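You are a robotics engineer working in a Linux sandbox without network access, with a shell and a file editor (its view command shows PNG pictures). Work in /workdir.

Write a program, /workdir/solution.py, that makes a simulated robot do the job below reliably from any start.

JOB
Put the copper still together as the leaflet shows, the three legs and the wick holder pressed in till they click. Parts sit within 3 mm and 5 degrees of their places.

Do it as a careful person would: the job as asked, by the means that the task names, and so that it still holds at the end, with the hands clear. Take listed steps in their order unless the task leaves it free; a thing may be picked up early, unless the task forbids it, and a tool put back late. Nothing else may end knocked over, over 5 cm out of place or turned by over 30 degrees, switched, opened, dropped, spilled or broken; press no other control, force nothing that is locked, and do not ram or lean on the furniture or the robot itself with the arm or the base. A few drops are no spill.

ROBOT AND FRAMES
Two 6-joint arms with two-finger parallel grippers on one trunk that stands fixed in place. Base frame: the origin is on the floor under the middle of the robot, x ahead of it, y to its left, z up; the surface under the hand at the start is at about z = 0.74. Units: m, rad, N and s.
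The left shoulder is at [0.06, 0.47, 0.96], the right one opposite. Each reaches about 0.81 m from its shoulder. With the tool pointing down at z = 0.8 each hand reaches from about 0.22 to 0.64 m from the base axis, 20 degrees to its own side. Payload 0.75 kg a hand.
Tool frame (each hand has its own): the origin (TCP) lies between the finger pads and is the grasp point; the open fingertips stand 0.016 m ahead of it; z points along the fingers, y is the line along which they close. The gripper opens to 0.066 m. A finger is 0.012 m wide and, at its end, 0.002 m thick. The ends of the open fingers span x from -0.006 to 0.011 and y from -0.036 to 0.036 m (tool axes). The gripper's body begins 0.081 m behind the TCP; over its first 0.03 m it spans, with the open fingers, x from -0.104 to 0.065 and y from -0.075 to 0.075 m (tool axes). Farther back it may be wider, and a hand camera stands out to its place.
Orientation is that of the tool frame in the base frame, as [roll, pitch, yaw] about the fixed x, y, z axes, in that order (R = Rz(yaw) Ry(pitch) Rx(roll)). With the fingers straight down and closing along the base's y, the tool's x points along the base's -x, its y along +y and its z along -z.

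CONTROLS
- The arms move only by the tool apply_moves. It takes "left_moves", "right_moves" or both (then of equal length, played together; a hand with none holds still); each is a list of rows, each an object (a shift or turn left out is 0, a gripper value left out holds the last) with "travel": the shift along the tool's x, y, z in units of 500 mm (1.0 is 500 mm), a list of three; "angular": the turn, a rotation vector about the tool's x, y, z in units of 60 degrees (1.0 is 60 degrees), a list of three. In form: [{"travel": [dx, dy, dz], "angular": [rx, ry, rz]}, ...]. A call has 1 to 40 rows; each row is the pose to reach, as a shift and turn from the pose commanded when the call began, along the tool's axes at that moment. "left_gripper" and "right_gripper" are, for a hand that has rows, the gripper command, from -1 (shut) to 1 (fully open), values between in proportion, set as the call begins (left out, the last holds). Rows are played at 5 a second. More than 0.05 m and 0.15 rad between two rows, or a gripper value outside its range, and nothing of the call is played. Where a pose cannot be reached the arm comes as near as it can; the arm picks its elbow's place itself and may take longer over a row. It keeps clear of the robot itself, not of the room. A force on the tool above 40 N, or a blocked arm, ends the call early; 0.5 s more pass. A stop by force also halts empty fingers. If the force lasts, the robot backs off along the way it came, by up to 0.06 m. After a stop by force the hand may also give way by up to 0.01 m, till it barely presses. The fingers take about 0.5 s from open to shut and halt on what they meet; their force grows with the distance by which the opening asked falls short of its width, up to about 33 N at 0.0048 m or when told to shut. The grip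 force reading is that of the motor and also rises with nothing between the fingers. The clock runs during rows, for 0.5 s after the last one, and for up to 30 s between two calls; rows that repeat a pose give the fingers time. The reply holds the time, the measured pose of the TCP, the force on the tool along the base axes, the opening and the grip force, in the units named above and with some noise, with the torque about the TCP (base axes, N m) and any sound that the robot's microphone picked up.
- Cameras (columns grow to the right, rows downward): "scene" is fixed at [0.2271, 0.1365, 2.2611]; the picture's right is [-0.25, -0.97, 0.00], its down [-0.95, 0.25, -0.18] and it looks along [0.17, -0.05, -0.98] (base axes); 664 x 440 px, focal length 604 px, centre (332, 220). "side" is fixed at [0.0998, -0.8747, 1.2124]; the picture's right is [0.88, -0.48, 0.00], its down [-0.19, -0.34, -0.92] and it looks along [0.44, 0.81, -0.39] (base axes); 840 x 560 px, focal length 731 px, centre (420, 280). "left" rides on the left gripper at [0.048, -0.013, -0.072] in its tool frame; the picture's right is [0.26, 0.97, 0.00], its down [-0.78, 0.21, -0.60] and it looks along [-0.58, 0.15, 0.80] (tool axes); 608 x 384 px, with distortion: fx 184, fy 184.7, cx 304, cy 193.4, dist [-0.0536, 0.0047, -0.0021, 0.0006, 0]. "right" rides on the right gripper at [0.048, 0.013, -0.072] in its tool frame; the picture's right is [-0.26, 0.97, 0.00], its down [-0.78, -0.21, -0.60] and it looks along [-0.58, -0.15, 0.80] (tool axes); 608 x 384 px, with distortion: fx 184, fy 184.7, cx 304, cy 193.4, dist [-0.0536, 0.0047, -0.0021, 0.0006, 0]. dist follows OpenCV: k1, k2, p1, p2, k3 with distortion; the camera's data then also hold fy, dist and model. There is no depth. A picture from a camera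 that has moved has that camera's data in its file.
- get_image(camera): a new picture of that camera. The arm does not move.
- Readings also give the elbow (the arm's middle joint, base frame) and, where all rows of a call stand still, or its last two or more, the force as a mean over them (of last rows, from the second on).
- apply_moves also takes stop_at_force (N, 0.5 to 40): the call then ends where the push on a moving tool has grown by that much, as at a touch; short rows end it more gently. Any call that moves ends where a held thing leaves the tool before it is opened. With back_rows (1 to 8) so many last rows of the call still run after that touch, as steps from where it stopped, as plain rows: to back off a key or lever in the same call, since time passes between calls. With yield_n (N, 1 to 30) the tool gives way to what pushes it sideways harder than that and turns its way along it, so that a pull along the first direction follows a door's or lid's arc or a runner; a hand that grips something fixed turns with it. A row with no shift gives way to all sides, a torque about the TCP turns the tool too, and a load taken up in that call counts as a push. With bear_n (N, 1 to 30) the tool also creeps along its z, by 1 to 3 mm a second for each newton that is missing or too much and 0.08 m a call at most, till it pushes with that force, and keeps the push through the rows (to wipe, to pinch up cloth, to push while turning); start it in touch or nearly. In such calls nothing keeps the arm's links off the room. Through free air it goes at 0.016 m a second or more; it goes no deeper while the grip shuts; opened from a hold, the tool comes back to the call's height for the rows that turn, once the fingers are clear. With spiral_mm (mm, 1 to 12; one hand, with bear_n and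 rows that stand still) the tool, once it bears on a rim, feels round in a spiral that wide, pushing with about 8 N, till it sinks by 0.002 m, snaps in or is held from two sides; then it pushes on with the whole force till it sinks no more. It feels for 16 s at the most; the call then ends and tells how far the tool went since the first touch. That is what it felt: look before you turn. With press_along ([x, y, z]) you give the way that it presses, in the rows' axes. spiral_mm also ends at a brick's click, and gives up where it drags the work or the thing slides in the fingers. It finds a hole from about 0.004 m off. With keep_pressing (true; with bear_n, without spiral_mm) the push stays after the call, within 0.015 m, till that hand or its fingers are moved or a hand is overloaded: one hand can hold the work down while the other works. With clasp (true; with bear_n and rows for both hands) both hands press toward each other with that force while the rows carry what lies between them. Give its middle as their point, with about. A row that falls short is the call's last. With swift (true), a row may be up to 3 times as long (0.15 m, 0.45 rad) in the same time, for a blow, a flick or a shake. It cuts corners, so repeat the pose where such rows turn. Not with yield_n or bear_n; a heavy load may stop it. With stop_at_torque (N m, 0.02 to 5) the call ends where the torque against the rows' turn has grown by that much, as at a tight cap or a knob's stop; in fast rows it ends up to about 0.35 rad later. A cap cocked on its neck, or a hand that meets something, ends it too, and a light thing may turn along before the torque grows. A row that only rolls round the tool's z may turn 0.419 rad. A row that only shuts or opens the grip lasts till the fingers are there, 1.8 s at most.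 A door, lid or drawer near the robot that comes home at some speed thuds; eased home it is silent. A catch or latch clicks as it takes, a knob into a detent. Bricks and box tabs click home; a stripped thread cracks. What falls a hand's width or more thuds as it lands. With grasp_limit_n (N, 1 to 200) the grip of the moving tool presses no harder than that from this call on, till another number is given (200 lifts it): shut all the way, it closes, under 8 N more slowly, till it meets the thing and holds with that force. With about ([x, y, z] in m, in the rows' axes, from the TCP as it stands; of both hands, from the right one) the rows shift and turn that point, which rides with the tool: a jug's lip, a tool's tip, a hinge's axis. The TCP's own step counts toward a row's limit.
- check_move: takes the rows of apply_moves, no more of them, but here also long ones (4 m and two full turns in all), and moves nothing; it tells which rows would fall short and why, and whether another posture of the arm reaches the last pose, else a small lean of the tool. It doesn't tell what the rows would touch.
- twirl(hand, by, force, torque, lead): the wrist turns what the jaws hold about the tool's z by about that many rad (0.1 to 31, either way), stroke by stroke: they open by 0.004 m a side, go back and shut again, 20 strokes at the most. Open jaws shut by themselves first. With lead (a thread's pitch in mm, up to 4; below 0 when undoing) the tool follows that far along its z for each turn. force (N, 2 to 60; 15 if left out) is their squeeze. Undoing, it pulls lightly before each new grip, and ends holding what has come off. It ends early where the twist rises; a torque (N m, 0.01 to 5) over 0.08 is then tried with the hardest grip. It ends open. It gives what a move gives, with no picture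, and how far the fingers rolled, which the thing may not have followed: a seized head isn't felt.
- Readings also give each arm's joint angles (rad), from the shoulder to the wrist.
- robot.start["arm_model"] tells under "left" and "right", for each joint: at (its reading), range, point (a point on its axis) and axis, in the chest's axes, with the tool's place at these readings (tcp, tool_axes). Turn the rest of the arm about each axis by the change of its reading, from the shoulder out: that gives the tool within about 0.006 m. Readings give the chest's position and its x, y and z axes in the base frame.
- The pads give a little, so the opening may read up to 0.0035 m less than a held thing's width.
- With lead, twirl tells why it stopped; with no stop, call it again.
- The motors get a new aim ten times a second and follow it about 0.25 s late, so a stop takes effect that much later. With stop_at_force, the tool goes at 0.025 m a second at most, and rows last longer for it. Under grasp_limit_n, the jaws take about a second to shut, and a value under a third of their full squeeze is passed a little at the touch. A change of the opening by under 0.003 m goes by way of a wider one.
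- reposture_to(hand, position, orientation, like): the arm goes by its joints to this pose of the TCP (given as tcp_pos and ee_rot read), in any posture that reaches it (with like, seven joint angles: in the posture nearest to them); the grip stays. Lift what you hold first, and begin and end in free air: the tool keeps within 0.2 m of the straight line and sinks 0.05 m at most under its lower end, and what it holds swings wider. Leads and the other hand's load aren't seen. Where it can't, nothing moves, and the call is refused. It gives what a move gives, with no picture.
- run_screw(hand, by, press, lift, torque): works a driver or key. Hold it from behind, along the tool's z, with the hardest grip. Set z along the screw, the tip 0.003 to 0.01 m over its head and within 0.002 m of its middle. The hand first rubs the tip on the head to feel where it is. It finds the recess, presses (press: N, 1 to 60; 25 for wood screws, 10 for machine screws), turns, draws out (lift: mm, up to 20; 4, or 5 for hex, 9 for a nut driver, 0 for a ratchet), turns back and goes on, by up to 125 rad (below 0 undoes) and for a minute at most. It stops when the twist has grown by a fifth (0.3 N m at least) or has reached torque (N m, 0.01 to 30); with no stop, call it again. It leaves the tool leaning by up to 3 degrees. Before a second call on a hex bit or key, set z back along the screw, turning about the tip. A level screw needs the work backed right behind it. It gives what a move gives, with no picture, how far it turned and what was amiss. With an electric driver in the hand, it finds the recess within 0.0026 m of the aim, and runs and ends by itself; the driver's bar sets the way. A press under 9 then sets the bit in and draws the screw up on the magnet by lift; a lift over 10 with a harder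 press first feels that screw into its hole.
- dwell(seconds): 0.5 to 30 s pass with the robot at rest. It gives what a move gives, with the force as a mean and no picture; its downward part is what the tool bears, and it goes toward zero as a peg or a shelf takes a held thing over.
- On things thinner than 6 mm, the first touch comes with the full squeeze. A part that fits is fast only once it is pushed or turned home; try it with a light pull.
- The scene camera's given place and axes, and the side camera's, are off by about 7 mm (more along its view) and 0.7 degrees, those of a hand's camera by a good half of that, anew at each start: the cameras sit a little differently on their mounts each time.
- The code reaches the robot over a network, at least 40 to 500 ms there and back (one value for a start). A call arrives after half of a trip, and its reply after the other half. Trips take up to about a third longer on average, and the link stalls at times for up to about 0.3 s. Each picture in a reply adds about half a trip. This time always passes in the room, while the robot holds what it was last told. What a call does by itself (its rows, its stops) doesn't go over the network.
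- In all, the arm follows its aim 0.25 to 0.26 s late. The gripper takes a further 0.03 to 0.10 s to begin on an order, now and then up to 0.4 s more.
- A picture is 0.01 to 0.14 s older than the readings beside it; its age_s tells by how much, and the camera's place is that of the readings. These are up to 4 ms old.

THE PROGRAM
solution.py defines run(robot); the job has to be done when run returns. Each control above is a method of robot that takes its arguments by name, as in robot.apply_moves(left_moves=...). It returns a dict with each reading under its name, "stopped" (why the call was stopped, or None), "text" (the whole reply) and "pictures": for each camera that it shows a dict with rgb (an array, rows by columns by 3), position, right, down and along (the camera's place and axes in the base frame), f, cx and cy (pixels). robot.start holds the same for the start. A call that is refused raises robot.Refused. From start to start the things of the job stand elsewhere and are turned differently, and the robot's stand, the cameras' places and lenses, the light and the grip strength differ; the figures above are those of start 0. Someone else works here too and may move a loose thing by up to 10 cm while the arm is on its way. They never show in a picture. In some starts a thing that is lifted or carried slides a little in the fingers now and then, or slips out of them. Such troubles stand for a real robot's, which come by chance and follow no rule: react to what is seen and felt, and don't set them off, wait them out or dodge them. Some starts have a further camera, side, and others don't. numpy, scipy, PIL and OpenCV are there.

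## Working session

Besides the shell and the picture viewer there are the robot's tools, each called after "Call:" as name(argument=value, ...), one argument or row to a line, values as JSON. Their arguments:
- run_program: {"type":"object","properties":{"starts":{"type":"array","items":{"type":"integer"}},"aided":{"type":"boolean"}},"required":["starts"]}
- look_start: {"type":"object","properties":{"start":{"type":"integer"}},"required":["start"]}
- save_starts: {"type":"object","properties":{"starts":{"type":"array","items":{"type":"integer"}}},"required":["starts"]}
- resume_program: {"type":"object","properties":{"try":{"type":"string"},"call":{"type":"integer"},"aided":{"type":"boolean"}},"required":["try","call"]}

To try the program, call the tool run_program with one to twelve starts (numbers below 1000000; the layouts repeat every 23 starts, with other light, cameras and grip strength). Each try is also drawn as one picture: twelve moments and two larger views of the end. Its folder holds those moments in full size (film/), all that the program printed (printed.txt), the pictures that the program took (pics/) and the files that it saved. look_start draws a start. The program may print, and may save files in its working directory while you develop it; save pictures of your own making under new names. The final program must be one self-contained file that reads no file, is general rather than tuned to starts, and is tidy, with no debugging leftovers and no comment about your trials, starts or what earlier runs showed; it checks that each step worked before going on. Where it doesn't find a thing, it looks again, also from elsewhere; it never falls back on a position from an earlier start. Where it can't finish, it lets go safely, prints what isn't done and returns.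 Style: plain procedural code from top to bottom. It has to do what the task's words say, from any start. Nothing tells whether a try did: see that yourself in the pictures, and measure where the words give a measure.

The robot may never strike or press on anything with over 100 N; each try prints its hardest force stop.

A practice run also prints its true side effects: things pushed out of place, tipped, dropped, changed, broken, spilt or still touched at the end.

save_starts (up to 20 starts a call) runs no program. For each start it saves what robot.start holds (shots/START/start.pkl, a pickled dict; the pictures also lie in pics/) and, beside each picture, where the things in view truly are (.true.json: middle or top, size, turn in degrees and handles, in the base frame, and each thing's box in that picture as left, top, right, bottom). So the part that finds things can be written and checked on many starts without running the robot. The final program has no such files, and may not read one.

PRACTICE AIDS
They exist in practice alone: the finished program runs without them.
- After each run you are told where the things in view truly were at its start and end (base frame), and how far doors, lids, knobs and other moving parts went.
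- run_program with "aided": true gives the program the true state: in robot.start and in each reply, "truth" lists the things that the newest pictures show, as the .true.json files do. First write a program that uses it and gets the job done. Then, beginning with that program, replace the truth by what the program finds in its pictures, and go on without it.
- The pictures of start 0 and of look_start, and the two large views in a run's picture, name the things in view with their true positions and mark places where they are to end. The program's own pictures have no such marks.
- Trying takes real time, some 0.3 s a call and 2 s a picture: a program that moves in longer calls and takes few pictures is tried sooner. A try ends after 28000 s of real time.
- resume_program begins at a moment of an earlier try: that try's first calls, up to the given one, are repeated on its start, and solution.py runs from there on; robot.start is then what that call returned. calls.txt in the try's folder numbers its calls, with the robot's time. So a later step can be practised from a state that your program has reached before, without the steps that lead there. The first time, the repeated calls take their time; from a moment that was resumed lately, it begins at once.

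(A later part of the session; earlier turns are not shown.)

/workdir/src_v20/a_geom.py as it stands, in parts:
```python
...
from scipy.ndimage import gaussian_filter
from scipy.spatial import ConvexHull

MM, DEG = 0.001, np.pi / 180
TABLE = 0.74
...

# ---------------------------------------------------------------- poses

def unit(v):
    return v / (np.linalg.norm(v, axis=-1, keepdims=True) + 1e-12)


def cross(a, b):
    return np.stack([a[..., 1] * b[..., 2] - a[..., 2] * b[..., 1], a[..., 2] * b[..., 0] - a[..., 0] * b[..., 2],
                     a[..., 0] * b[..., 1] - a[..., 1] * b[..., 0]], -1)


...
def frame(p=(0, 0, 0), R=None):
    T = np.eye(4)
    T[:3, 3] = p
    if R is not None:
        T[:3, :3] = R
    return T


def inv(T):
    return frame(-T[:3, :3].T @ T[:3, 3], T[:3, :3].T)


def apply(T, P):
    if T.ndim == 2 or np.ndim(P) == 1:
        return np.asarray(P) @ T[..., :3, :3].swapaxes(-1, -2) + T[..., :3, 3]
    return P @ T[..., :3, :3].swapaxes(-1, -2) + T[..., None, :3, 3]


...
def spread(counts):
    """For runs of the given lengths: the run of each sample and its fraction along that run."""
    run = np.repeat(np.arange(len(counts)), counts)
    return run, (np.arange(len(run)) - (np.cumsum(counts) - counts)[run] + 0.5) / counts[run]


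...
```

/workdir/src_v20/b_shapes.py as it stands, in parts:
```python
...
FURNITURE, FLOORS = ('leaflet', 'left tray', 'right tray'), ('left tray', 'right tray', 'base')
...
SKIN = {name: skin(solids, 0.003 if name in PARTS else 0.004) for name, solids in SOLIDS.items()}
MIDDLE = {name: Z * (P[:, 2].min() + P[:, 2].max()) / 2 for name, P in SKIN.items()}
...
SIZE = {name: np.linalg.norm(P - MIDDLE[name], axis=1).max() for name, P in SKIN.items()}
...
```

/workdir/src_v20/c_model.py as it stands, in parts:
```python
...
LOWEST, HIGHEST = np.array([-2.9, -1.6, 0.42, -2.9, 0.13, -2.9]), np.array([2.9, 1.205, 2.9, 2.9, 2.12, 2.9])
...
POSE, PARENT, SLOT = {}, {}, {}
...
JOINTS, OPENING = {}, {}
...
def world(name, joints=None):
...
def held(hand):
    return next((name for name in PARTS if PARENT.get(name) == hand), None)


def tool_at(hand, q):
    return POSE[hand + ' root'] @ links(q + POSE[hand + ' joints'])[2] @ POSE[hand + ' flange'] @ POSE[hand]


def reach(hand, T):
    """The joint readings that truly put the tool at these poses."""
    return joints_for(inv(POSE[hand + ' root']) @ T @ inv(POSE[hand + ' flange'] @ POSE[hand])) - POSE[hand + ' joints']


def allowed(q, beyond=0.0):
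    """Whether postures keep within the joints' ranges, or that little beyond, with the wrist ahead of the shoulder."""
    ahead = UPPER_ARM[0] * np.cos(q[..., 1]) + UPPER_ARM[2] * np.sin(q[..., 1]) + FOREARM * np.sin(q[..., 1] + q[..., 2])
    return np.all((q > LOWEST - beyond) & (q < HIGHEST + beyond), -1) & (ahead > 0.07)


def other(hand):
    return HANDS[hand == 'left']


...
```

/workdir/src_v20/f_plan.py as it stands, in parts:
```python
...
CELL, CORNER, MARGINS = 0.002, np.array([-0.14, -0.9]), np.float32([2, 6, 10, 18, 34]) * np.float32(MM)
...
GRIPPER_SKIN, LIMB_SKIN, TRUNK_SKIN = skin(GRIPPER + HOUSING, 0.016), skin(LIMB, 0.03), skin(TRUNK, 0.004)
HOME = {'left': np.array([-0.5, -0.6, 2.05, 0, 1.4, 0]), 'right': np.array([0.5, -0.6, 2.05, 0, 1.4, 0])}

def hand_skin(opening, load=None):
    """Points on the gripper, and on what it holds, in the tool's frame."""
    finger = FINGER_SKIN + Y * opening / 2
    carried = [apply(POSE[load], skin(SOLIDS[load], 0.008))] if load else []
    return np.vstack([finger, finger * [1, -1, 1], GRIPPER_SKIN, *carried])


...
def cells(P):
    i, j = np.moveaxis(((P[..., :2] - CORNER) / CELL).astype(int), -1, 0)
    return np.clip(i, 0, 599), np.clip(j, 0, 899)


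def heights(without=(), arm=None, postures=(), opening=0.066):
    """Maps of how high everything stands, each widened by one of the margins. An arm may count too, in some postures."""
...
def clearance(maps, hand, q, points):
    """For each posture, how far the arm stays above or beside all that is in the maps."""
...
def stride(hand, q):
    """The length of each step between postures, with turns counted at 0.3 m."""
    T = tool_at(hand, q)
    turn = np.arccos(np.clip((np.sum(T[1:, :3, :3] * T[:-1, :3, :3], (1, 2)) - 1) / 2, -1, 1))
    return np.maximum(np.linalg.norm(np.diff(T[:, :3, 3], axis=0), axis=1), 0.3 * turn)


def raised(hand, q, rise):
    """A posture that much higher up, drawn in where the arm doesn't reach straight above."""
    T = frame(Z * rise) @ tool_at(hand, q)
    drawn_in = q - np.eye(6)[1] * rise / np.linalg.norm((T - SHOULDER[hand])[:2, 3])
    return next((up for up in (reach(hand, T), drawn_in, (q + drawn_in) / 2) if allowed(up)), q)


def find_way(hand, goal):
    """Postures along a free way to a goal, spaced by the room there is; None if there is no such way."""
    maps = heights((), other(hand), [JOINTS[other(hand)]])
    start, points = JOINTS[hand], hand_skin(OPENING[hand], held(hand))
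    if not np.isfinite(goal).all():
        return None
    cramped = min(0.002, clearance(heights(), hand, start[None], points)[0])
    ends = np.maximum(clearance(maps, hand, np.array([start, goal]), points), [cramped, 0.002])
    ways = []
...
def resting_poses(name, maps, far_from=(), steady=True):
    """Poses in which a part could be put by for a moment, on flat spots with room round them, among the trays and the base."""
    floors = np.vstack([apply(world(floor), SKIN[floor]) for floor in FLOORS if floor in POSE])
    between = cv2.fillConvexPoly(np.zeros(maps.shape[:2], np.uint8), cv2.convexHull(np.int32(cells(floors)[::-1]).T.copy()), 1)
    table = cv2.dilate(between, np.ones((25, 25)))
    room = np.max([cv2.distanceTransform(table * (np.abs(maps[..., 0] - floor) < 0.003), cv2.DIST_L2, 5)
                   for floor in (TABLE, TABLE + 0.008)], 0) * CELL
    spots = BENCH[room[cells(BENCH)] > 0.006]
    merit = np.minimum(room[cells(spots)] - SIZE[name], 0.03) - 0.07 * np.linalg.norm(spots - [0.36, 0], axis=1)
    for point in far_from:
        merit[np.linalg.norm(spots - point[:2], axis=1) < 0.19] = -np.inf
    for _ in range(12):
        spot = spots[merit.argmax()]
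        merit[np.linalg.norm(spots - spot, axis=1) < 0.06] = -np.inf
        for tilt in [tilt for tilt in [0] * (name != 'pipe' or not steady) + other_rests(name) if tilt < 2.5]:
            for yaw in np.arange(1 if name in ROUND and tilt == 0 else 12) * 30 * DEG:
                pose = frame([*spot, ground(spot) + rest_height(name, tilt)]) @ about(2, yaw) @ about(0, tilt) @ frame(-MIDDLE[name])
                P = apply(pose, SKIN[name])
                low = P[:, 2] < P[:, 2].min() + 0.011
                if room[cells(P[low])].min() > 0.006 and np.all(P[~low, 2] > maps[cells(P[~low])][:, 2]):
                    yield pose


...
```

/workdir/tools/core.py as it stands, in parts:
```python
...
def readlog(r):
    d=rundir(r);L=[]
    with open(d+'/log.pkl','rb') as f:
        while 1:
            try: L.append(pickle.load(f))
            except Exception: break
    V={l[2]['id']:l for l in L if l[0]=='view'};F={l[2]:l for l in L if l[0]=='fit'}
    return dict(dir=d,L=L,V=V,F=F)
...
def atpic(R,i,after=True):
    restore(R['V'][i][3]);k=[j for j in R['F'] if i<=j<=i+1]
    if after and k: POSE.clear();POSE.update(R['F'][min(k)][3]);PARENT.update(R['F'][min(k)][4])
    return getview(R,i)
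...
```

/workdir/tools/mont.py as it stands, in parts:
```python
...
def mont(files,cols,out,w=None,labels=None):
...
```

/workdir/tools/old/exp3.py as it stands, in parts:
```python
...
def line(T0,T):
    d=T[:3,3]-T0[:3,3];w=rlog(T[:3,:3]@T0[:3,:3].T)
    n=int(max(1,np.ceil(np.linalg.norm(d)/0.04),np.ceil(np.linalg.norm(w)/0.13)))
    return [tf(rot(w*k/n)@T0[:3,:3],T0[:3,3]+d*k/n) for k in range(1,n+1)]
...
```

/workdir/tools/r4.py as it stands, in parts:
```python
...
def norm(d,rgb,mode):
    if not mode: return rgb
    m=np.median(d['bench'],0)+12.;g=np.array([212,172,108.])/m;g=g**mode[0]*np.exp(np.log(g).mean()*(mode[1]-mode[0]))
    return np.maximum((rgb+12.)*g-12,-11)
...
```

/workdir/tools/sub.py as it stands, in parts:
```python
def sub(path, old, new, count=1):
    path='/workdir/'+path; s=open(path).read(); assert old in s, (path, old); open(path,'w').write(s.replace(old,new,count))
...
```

```bash
cd /workdir/tools; cat > e2.py <<'EOF'
from sub import *
sub('src/a_geom.py',"from scipy.spatial import ConvexHull\n","from scipy.sparse import csr_matrix\nfrom scipy.sparse.csgraph import dijkstra\nfrom scipy.spatial import ConvexHull, KDTree\n")
between('src/f_plan.py','def find_way','# ------','''def within_bench():
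    """A map of how far places lie inside the outline of the trays and the base, where the table is sure to be."""
    floors = np.vstack([apply(world(floor), SKIN[floor]) for floor in FLOORS if floor in POSE])
    between = cv2.fillConvexPoly(np.zeros((600, 900), np.uint8), cv2.convexHull(np.int32(cells(floors)[::-1]).T.copy()), 1)
    return (cv2.distanceTransform(between, cv2.DIST_L2, 5) - cv2.distanceTransform(1 - between, cv2.DIST_L2, 5)) * CELL


def low_way(hand, goal, maps, points, needed):
    """The corners of a way that carries a part low over the bench and round other things rather than over them.
    It is the cheapest one through a lattice of places along, beside and above the straight line."""
    name, start = held(hand), JOINTS[hand]
    load = POSE[name] @ frame(MIDDLE[name])
    a, b = apply(tool_at(hand, np.array([start, goal])), load[:3, 3])
    last = 1 + int(max(np.linalg.norm((b - a)[:2]), 0.2 * np.abs(goal - start)[3:].max()) / 0.03)
    nodes = np.vstack([[0, 0, 0], [last, 0, (b - a)[2] / 0.025], np.mgrid[:last + 1, -5:6, -5:14].reshape(3, -1).T])
    u = nodes[:, :1] / last
    T = tool_at(hand, start + u * (goal - start)) @ load
    T[:, :3, 3] = a + u * (b - a) * [1, 1, 0] + 0.03 * nodes[:, 1:2] * unit(cross(Z, b - a)) + 0.025 * nodes[:, 2:] * Z
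    q = reach(hand, T @ inv(load))
    q[:, 3:] = np.clip(q[:, 3:], LOWEST[3:] + 0.01, HIGHEST[3:] - 0.01)
    keep = 2 + np.flatnonzero(allowed(q[2:]) & (T[2:, 2, 3] > TABLE + 0.03) & (T[2:, 2, 3] < max(a[2], b[2]) + 0.15))
    gap = clearance(maps, hand, q[keep], points)
    keep, gap = (x[gap > np.minimum(needed(q[keep]), 0.018) - 0.001] for x in (keep, gap))
    q, nodes, gap = np.vstack([start, goal, q[keep]]), nodes[[0, 1, *keep]], np.r_[0.02, 0.02, gap]
    P = apply(tool_at(hand, q), load[:3, 3])
    cost = (1 + 30 * (P[:, 2] - TABLE - SIZE[name] / 2) + 4 * (maps[cells(P)][:, -1] > TABLE + 0.03)
            + 10 * np.clip(0.4 - within_bench()[cells(P)] / 0.1, 0, 1) + 250 * (MARGINS[-1] - gap))
    i, j = KDTree(nodes).query_pairs(1.8, output_type='ndarray').T
    i, j = (k[np.abs(q[i] - q[j]).max(1) < 0.5] for k in (i, j))
    weights = (np.linalg.norm((q[i] - q[j]) * LEVERS, axis=1) + 1e-4) * (cost[i] + cost[j])
    onward, way = dijkstra(csr_matrix((weights, (i, j)), (len(q),) * 2), False, 1, True)[1], [0]
    while onward[way[-1]] >= 0:
        way.append(onward[way[-1]])
    return [q[way]] if way[-1] == 1 else []


def plain_ways(hand, goal):
    """The corners of ways that rise, swing over and come down, the shortest first."""
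    ways = []
    for first in (0, 0.04, 0.09, 0.16, 0.25):
        for last in (0, 0.04, 0.09, 0.16, 0.25):
            a, b = raised(hand, JOINTS[hand], first), raised(hand, goal, last)
            drawn_in = np.r_[(a + b)[:1] / 2, HOME[hand][1:3], (a + b)[3:] / 2]
            for via in ([], [raised(hand, (a + b) / 2, 0.08)], [drawn_in], [np.r_[a[:1], drawn_in[1:]], np.r_[b[:1], drawn_in[1:]]]):
                ways.append(np.array([JOINTS[hand], a, *via, b, goal]))
    return sorted(ways, key=lambda corners: np.sum(np.abs(np.diff(corners, axis=0)) @ LEVERS))


def find_way(hand, goal):
    """Postures along a free way to a goal, spaced by the room there is; None if there is no such way."""
    maps = heights((), other(hand), [JOINTS[other(hand)]])
    start, points = JOINTS[hand], hand_skin(OPENING[hand], held(hand))
    if not np.isfinite(goal).all():
        return None
    cramped = min(0.002, clearance(heights(), hand, start[None], points)[0])
    ends = np.maximum(clearance(maps, hand, np.array([start, goal]), points), [cramped, 0.002])

    def needed(q):
        apart = tool_at(hand, q)[:, None, :3, 3] - tool_at(hand, np.array([start, goal]))[:, :3, 3]
        return np.min(ends + 0.25 * np.linalg.norm(apart, axis=2), 1)

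    low, best = low_way(hand, goal, maps, points, needed) if held(hand) else [], (0.45, None)
    for k, corners in enumerate(low + plain_ways(hand, goal)):
        leg, u = spread(np.ceil(np.abs(np.diff(corners, axis=0)) @ LEVERS / 0.02 + 1e-6).astype(int))
        q = np.vstack([start, corners[leg] + u[:, None] * np.diff(corners, axis=0)[leg], goal])
        gap, need = clearance(maps, hand, q, points), needed(q)
        room = np.min(np.where(gap >= need - 0.001, 1, (gap + 0.006) / np.clip(need + 0.006, 0.006, 0.04)))
        if room > best[0]:
            best = room, (q, gap)
        if room > (0.55 if k < len(low) else 0.99):
            break
    if best[1] is None:
        return None
    q, gap = best[1]
    rows = np.r_[0, np.cumsum(stride(hand, q) / np.clip(np.minimum(gap[1:], gap[:-1]) + 0.004, 0.012, 0.036) + 1e-6)]
    at_rows = rows[-1] * (1 - (1 - np.linspace(0, 1, int(rows[-1] * 1.15) + 3)[1:]) ** 1.15)
    return np.stack([np.interp(at_rows, rows, column) for column in q.T], 1)


''')
sub('src/f_plan.py',"HOME = {","LEVERS = np.array([0.5, 0.5, 0.4, 0.15, 0.2, 0.1])\nHOME = {")
between('src/f_plan.py',"    floors = np.vstack([apply(world(floor), SKIN[floor]) for floor in FLOORS if floor in POSE])\n    between = cv2.fillConvexPoly(np.zeros(maps","    room = np.max([cv2","    table = np.uint8(within_bench() > -0.025)\n")
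EOF
PYTHONPATH=. python3 e2.py; cat > q1.py <<'EOF'
# q1.py RUNS : old and new loaded ways
from core import *
import core
def stats(hand,q):
    name=held(hand);P=apply(tool_at(hand,q)@POSE[name],MIDDLE[name]);maps=heights((),other(hand),[JOINTS[other(hand)]])
    g=clearance(maps,hand,q,hand_skin(OPENING[hand],name));n=len(q)
    return [n,100*np.mean(P[:,2]-TABLE),100*np.mean(P[:n//2,2]-TABLE),100*np.mean(maps[cells(P)][:,-1]>TABLE+0.03),100*np.mean(within_bench()[cells(P)]<0),1000*g[3:-3].min(),np.linalg.norm(np.diff(P,axis=0),axis=1).sum()*100]
A=[];ims=[]
for r in sys.argv[1:]:
    R=readlog(r);pic=None
    for l in R['L']:
        if l[0]=='view': pic=l[2]['id']
        if l[0]=='follow' and len(l[5])>12 and pic and not l[7] and not l[8]:
            atpic(R,pic);h=l[2]
            if held(h) and np.abs(JOINTS[h]-l[3]).max()<0.02:
                JOINTS[other(h)]=HOME[other(h)];t=time.time();w=find_way(h,l[5][-1]);t=time.time()-t
                if w is None: print('none',held(h));continue
                a,b=stats(h,l[5]),stats(h,w);A.append([a,b]);print(f'{r} {held(h):12s} {h:5s} {t:.1f}s',np.round(a).astype(int),np.round(b).astype(int))
                m=heights()[...,0];im=cv2.cvtColor(np.uint8(np.clip((m-TABLE)*1500+60,0,255)),cv2.COLOR_GRAY2BGR)
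                for q,c in ((l[5],(0,0,255)),(w,(0,255,0))):
                    P=apply(tool_at(h,q)@POSE[held(h)],MIDDLE[held(h)])
                    for k,p in enumerate(P):
                        i,j=cells(p);cv2.circle(im,(int(j),int(i)),2,c,-1);cv2.circle(im,(int(150+k*8),int(600-(p[2]-TABLE)*400)),2,c,-1)
                ims.append(cv2.putText(im[160:600,150:750].copy(),held(h),(5,20),0,0.7,(255,255,0)))
print(np.mean(A,0))
mont(ims[:20],4,'/workdir/v/a.png',380)
EOF
OPENBLAS_NUM_THREADS=1 python3 q1.py 021_start90 021_start88
```

```text
021_start90 burner       left  0.2s [13 12 13 23  0 34 33] [13 11 13 15  0 34 30]
021_start90 wick holder  left  0.2s [29 20 17 55 10 34 80] [22 10  7 23 14 34 57]
021_start90 first leg    left  0.2s [15 14 16 53  0 18 34] [13 11 12 46  0 34 28]
021_start90 second leg   left  0.1s [20 16 18 60  0 18 50] [19 13 12 58  0 22 46]
021_start90 third leg    left  0.2s [22 19 21 36  0 32 59] [18 10 11 33  0 12 40]
021_start90 ring         left  0.2s [16 16 15 69  0 34 38] [19 10  7 37  0 30 49]
021_start90 pot          left  0.2s [16 22 21 69  0 34 42] [13 14 11 38  0 18 26]
021_start90 column       left  0.3s [26 22 21 50 50 34 72] [22 14  9 27 27 23 55]
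021_start90 onion head   right 0.2s [25 29 25 64  0 34 68] [18 17 11 33  0 27 46]
021_start90 bottle       right 0.8s [31 23 26 16  6 18 80] [31 23 26 16  6 18 80]
021_start90 bracket      right 0.3s [29 21 15 59 14 34 65] [26 14 10 19 12 25 53]
021_start90 cooling pot  right 0.2s [15 23 19 53  0 34 36] [16 16 10 31  0 34 39]
021_start90 coil         right 0.3s [28 25 17 46  0 34 59] [28 25 17 46  0 34 59]
021_start90 pipe         right 0.2s [21 27 22 62  0 34 50] [17 19 12 35  0 28 39]
021_start90 thermometer  left  0.2s [20 27 22 25 30 34 52] [16 22 16 31  6 34 41]
021_start88 burner       left  0.2s [23 17 17  9  0 34 62] [15  9  8  0  0 34 37]
021_start88 wick holder  left  0.1s [23 18 18 48 26 34 48] [19  9  8 26 26 34 28]
021_start88 first leg    left  0.1s [19 11 11 32  0 18 30] [19 10 10 32  0 10 26]
021_start88 second leg   left  0.1s [23 13 14 22  0 18 31] [23 10 10 22  0 18 27]
021_start88 third leg    left  0.2s [ 39  26  30  51  13  18 105] [18 10 10 22  0 23 44]
021_start88 ring         left  0.2s [23 14 13 30  0 31 41] [23  9  7 17  0 27 47]
021_start88 pot          left  0.2s [16 17 14 56  0 34 40] [18 14 11 39  0 34 47]
021_start88 grid         left  0.2s [23 27 23 78  0 34 62] [13 15 10 38  0 26 31]
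021_start88 column       left  0.2s [18 24 21 78  0 34 44] [14 16 11 43  0 24 31]
021_start88 onion head   left  0.2s [24 31 27 58  0 34 66] [15 18 11 40  0 18 36]
021_start88 bottle       right 0.9s [ 37  26  29  35  14  18 102] [ 37  25  28  32  14  18 103]
021_start88 funnel       right 0.2s [32 26 28 25 19 34 87] [15  9  7 27  0 34 35]
021_start88 bracket      right 0.2s [16 21 17 44  0 34 36] [12 17 13 33  0 34 27]
021_start88 cooling pot  right 0.2s [16 23 20 69  0 34 39] [14 18 13 36  0 26 33]
021_start88 coil         right 0.4s [23 24 18 39  0 34 53] [23 17 11 17  0 34 56]
021_start88 pipe         right 0.2s [18 27 22 78  0 34 47] [20 17 10 20  0 34 55]
021_start88 thermometer  left  0.1s [19 23 16 63  0 15 29] [17 23 16 53  0 18 32]
[[22.44 21.37 19.54 48.62  5.68 29.75 54.33]
 [18.94 14.86 11.88 30.9   3.28 26.64 43.17]]
```

View /workdir/v/a.png

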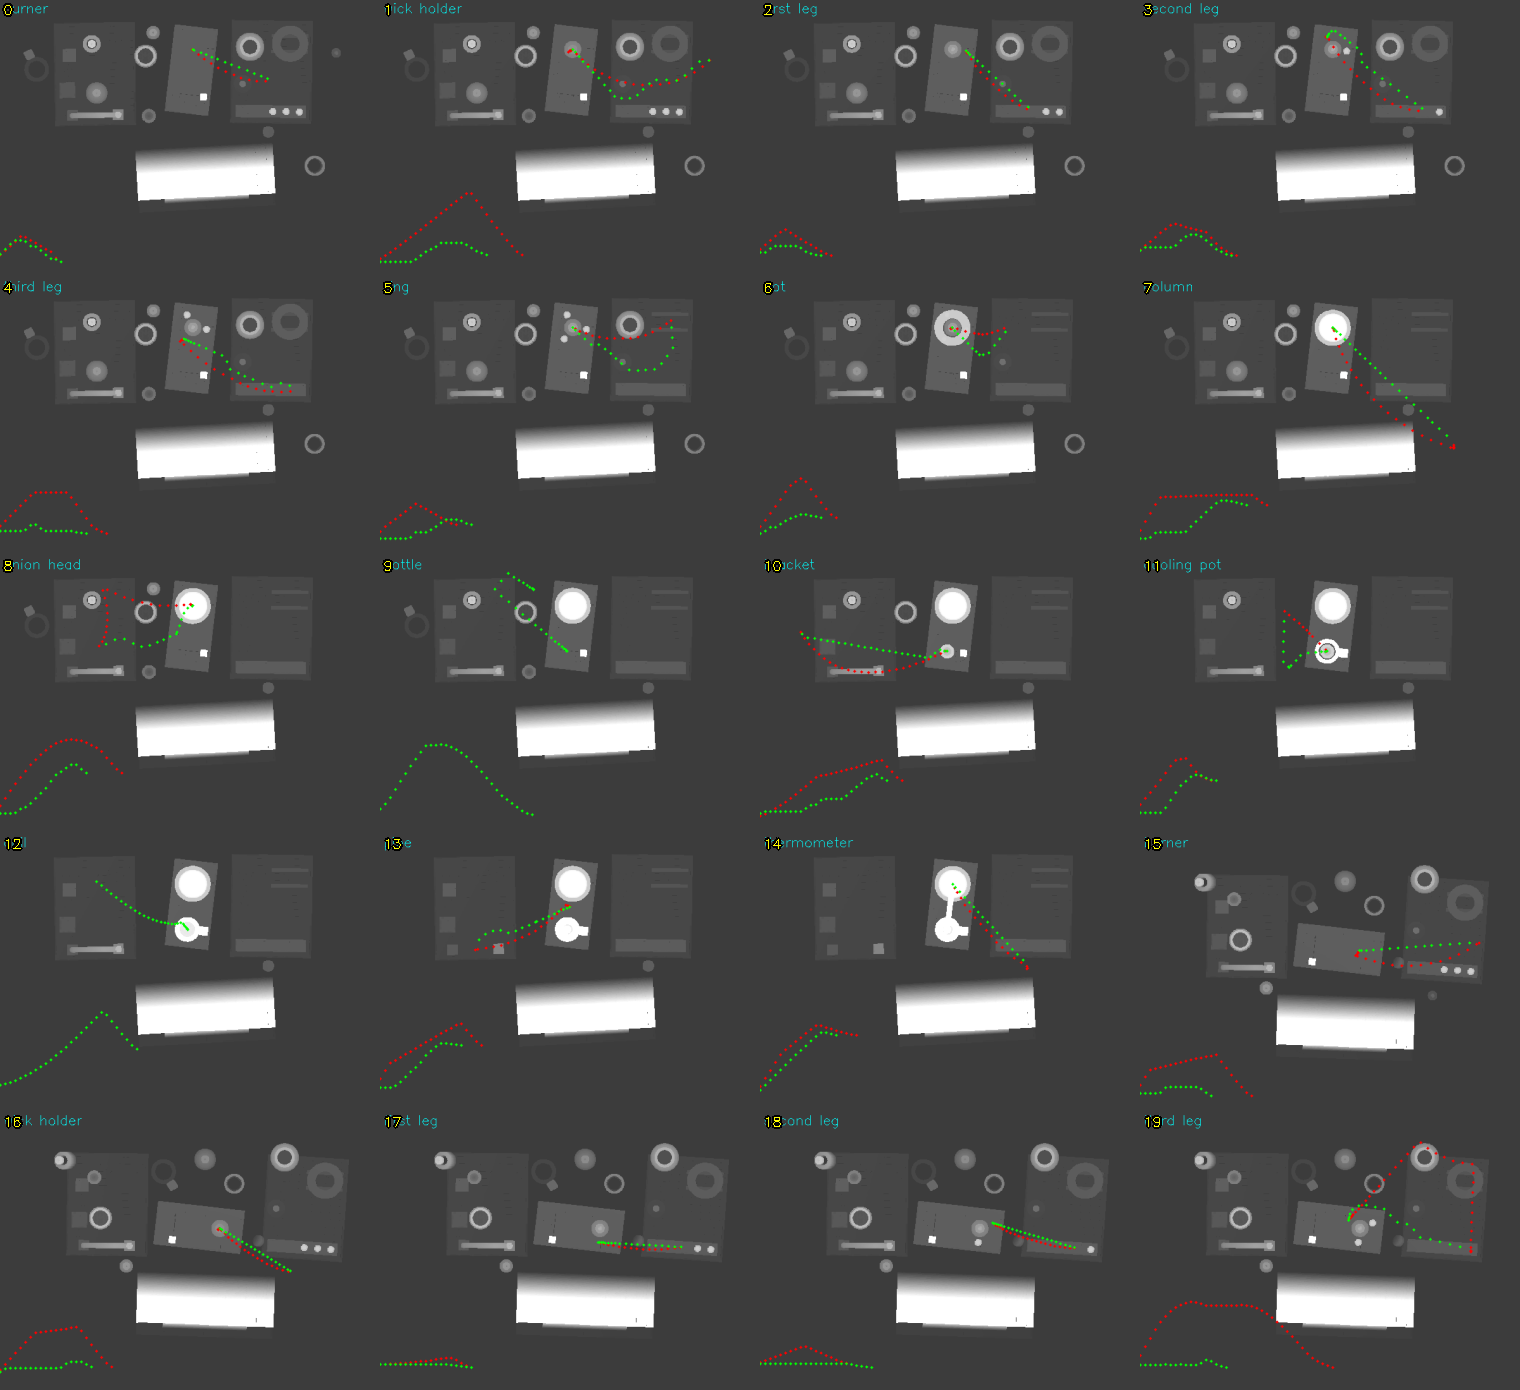

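```bash
cd /workdir; ls; wc -l src/*.py; cat tools/build.sh; ls runs | tail -20
```

```text
__pycache__
cams.pkl
cams_006_start2.pkl
cams_006_start24.pkl
cams_008_start27.pkl
cams_009_start34.pkl
cams_009_start6.pkl
cams_009_start8.pkl
par.json
par0.json
pics
poses.pkl
runs
shots
solution.py
src
src_v15
src_v18
src_v19
src_v20
start0
tools
v
   294 src/a_geom.py
   103 src/b_shapes.py
   159 src/c_model.py
   196 src/d_fit.py
   251 src/e_find.py
   418 src/f_plan.py
   355 src/g_move.py
   292 src/h_job.py
  2068 total
#!/bin/bash
# build.sh [final] : concatenates src/[a-h]_*.py into solution.py (dev build adds tools/devtail.py and an optional extra file)
cd /workdir
if [ "$1" = final ]; then cat src/[a-h]_*.py | grep -v '^ *trace(' > solution.py
else (echo "import os; os.environ['OPENBLAS_NUM_THREADS']='1'"; cat src/[a-h]_*.py $1 tools/devtail.py) > solution.py; fi
python3 -m py_compile solution.py && wc -l solution.py
020_start75
020_start77
020_start80
020_start84
021_start100
021_start85
021_start86
021_start87
021_start88
021_start89
021_start90
021_start91
022_start92
022_start93
022_start94
022_start95
022_start96
022_start97
022_start98
022_start99
```

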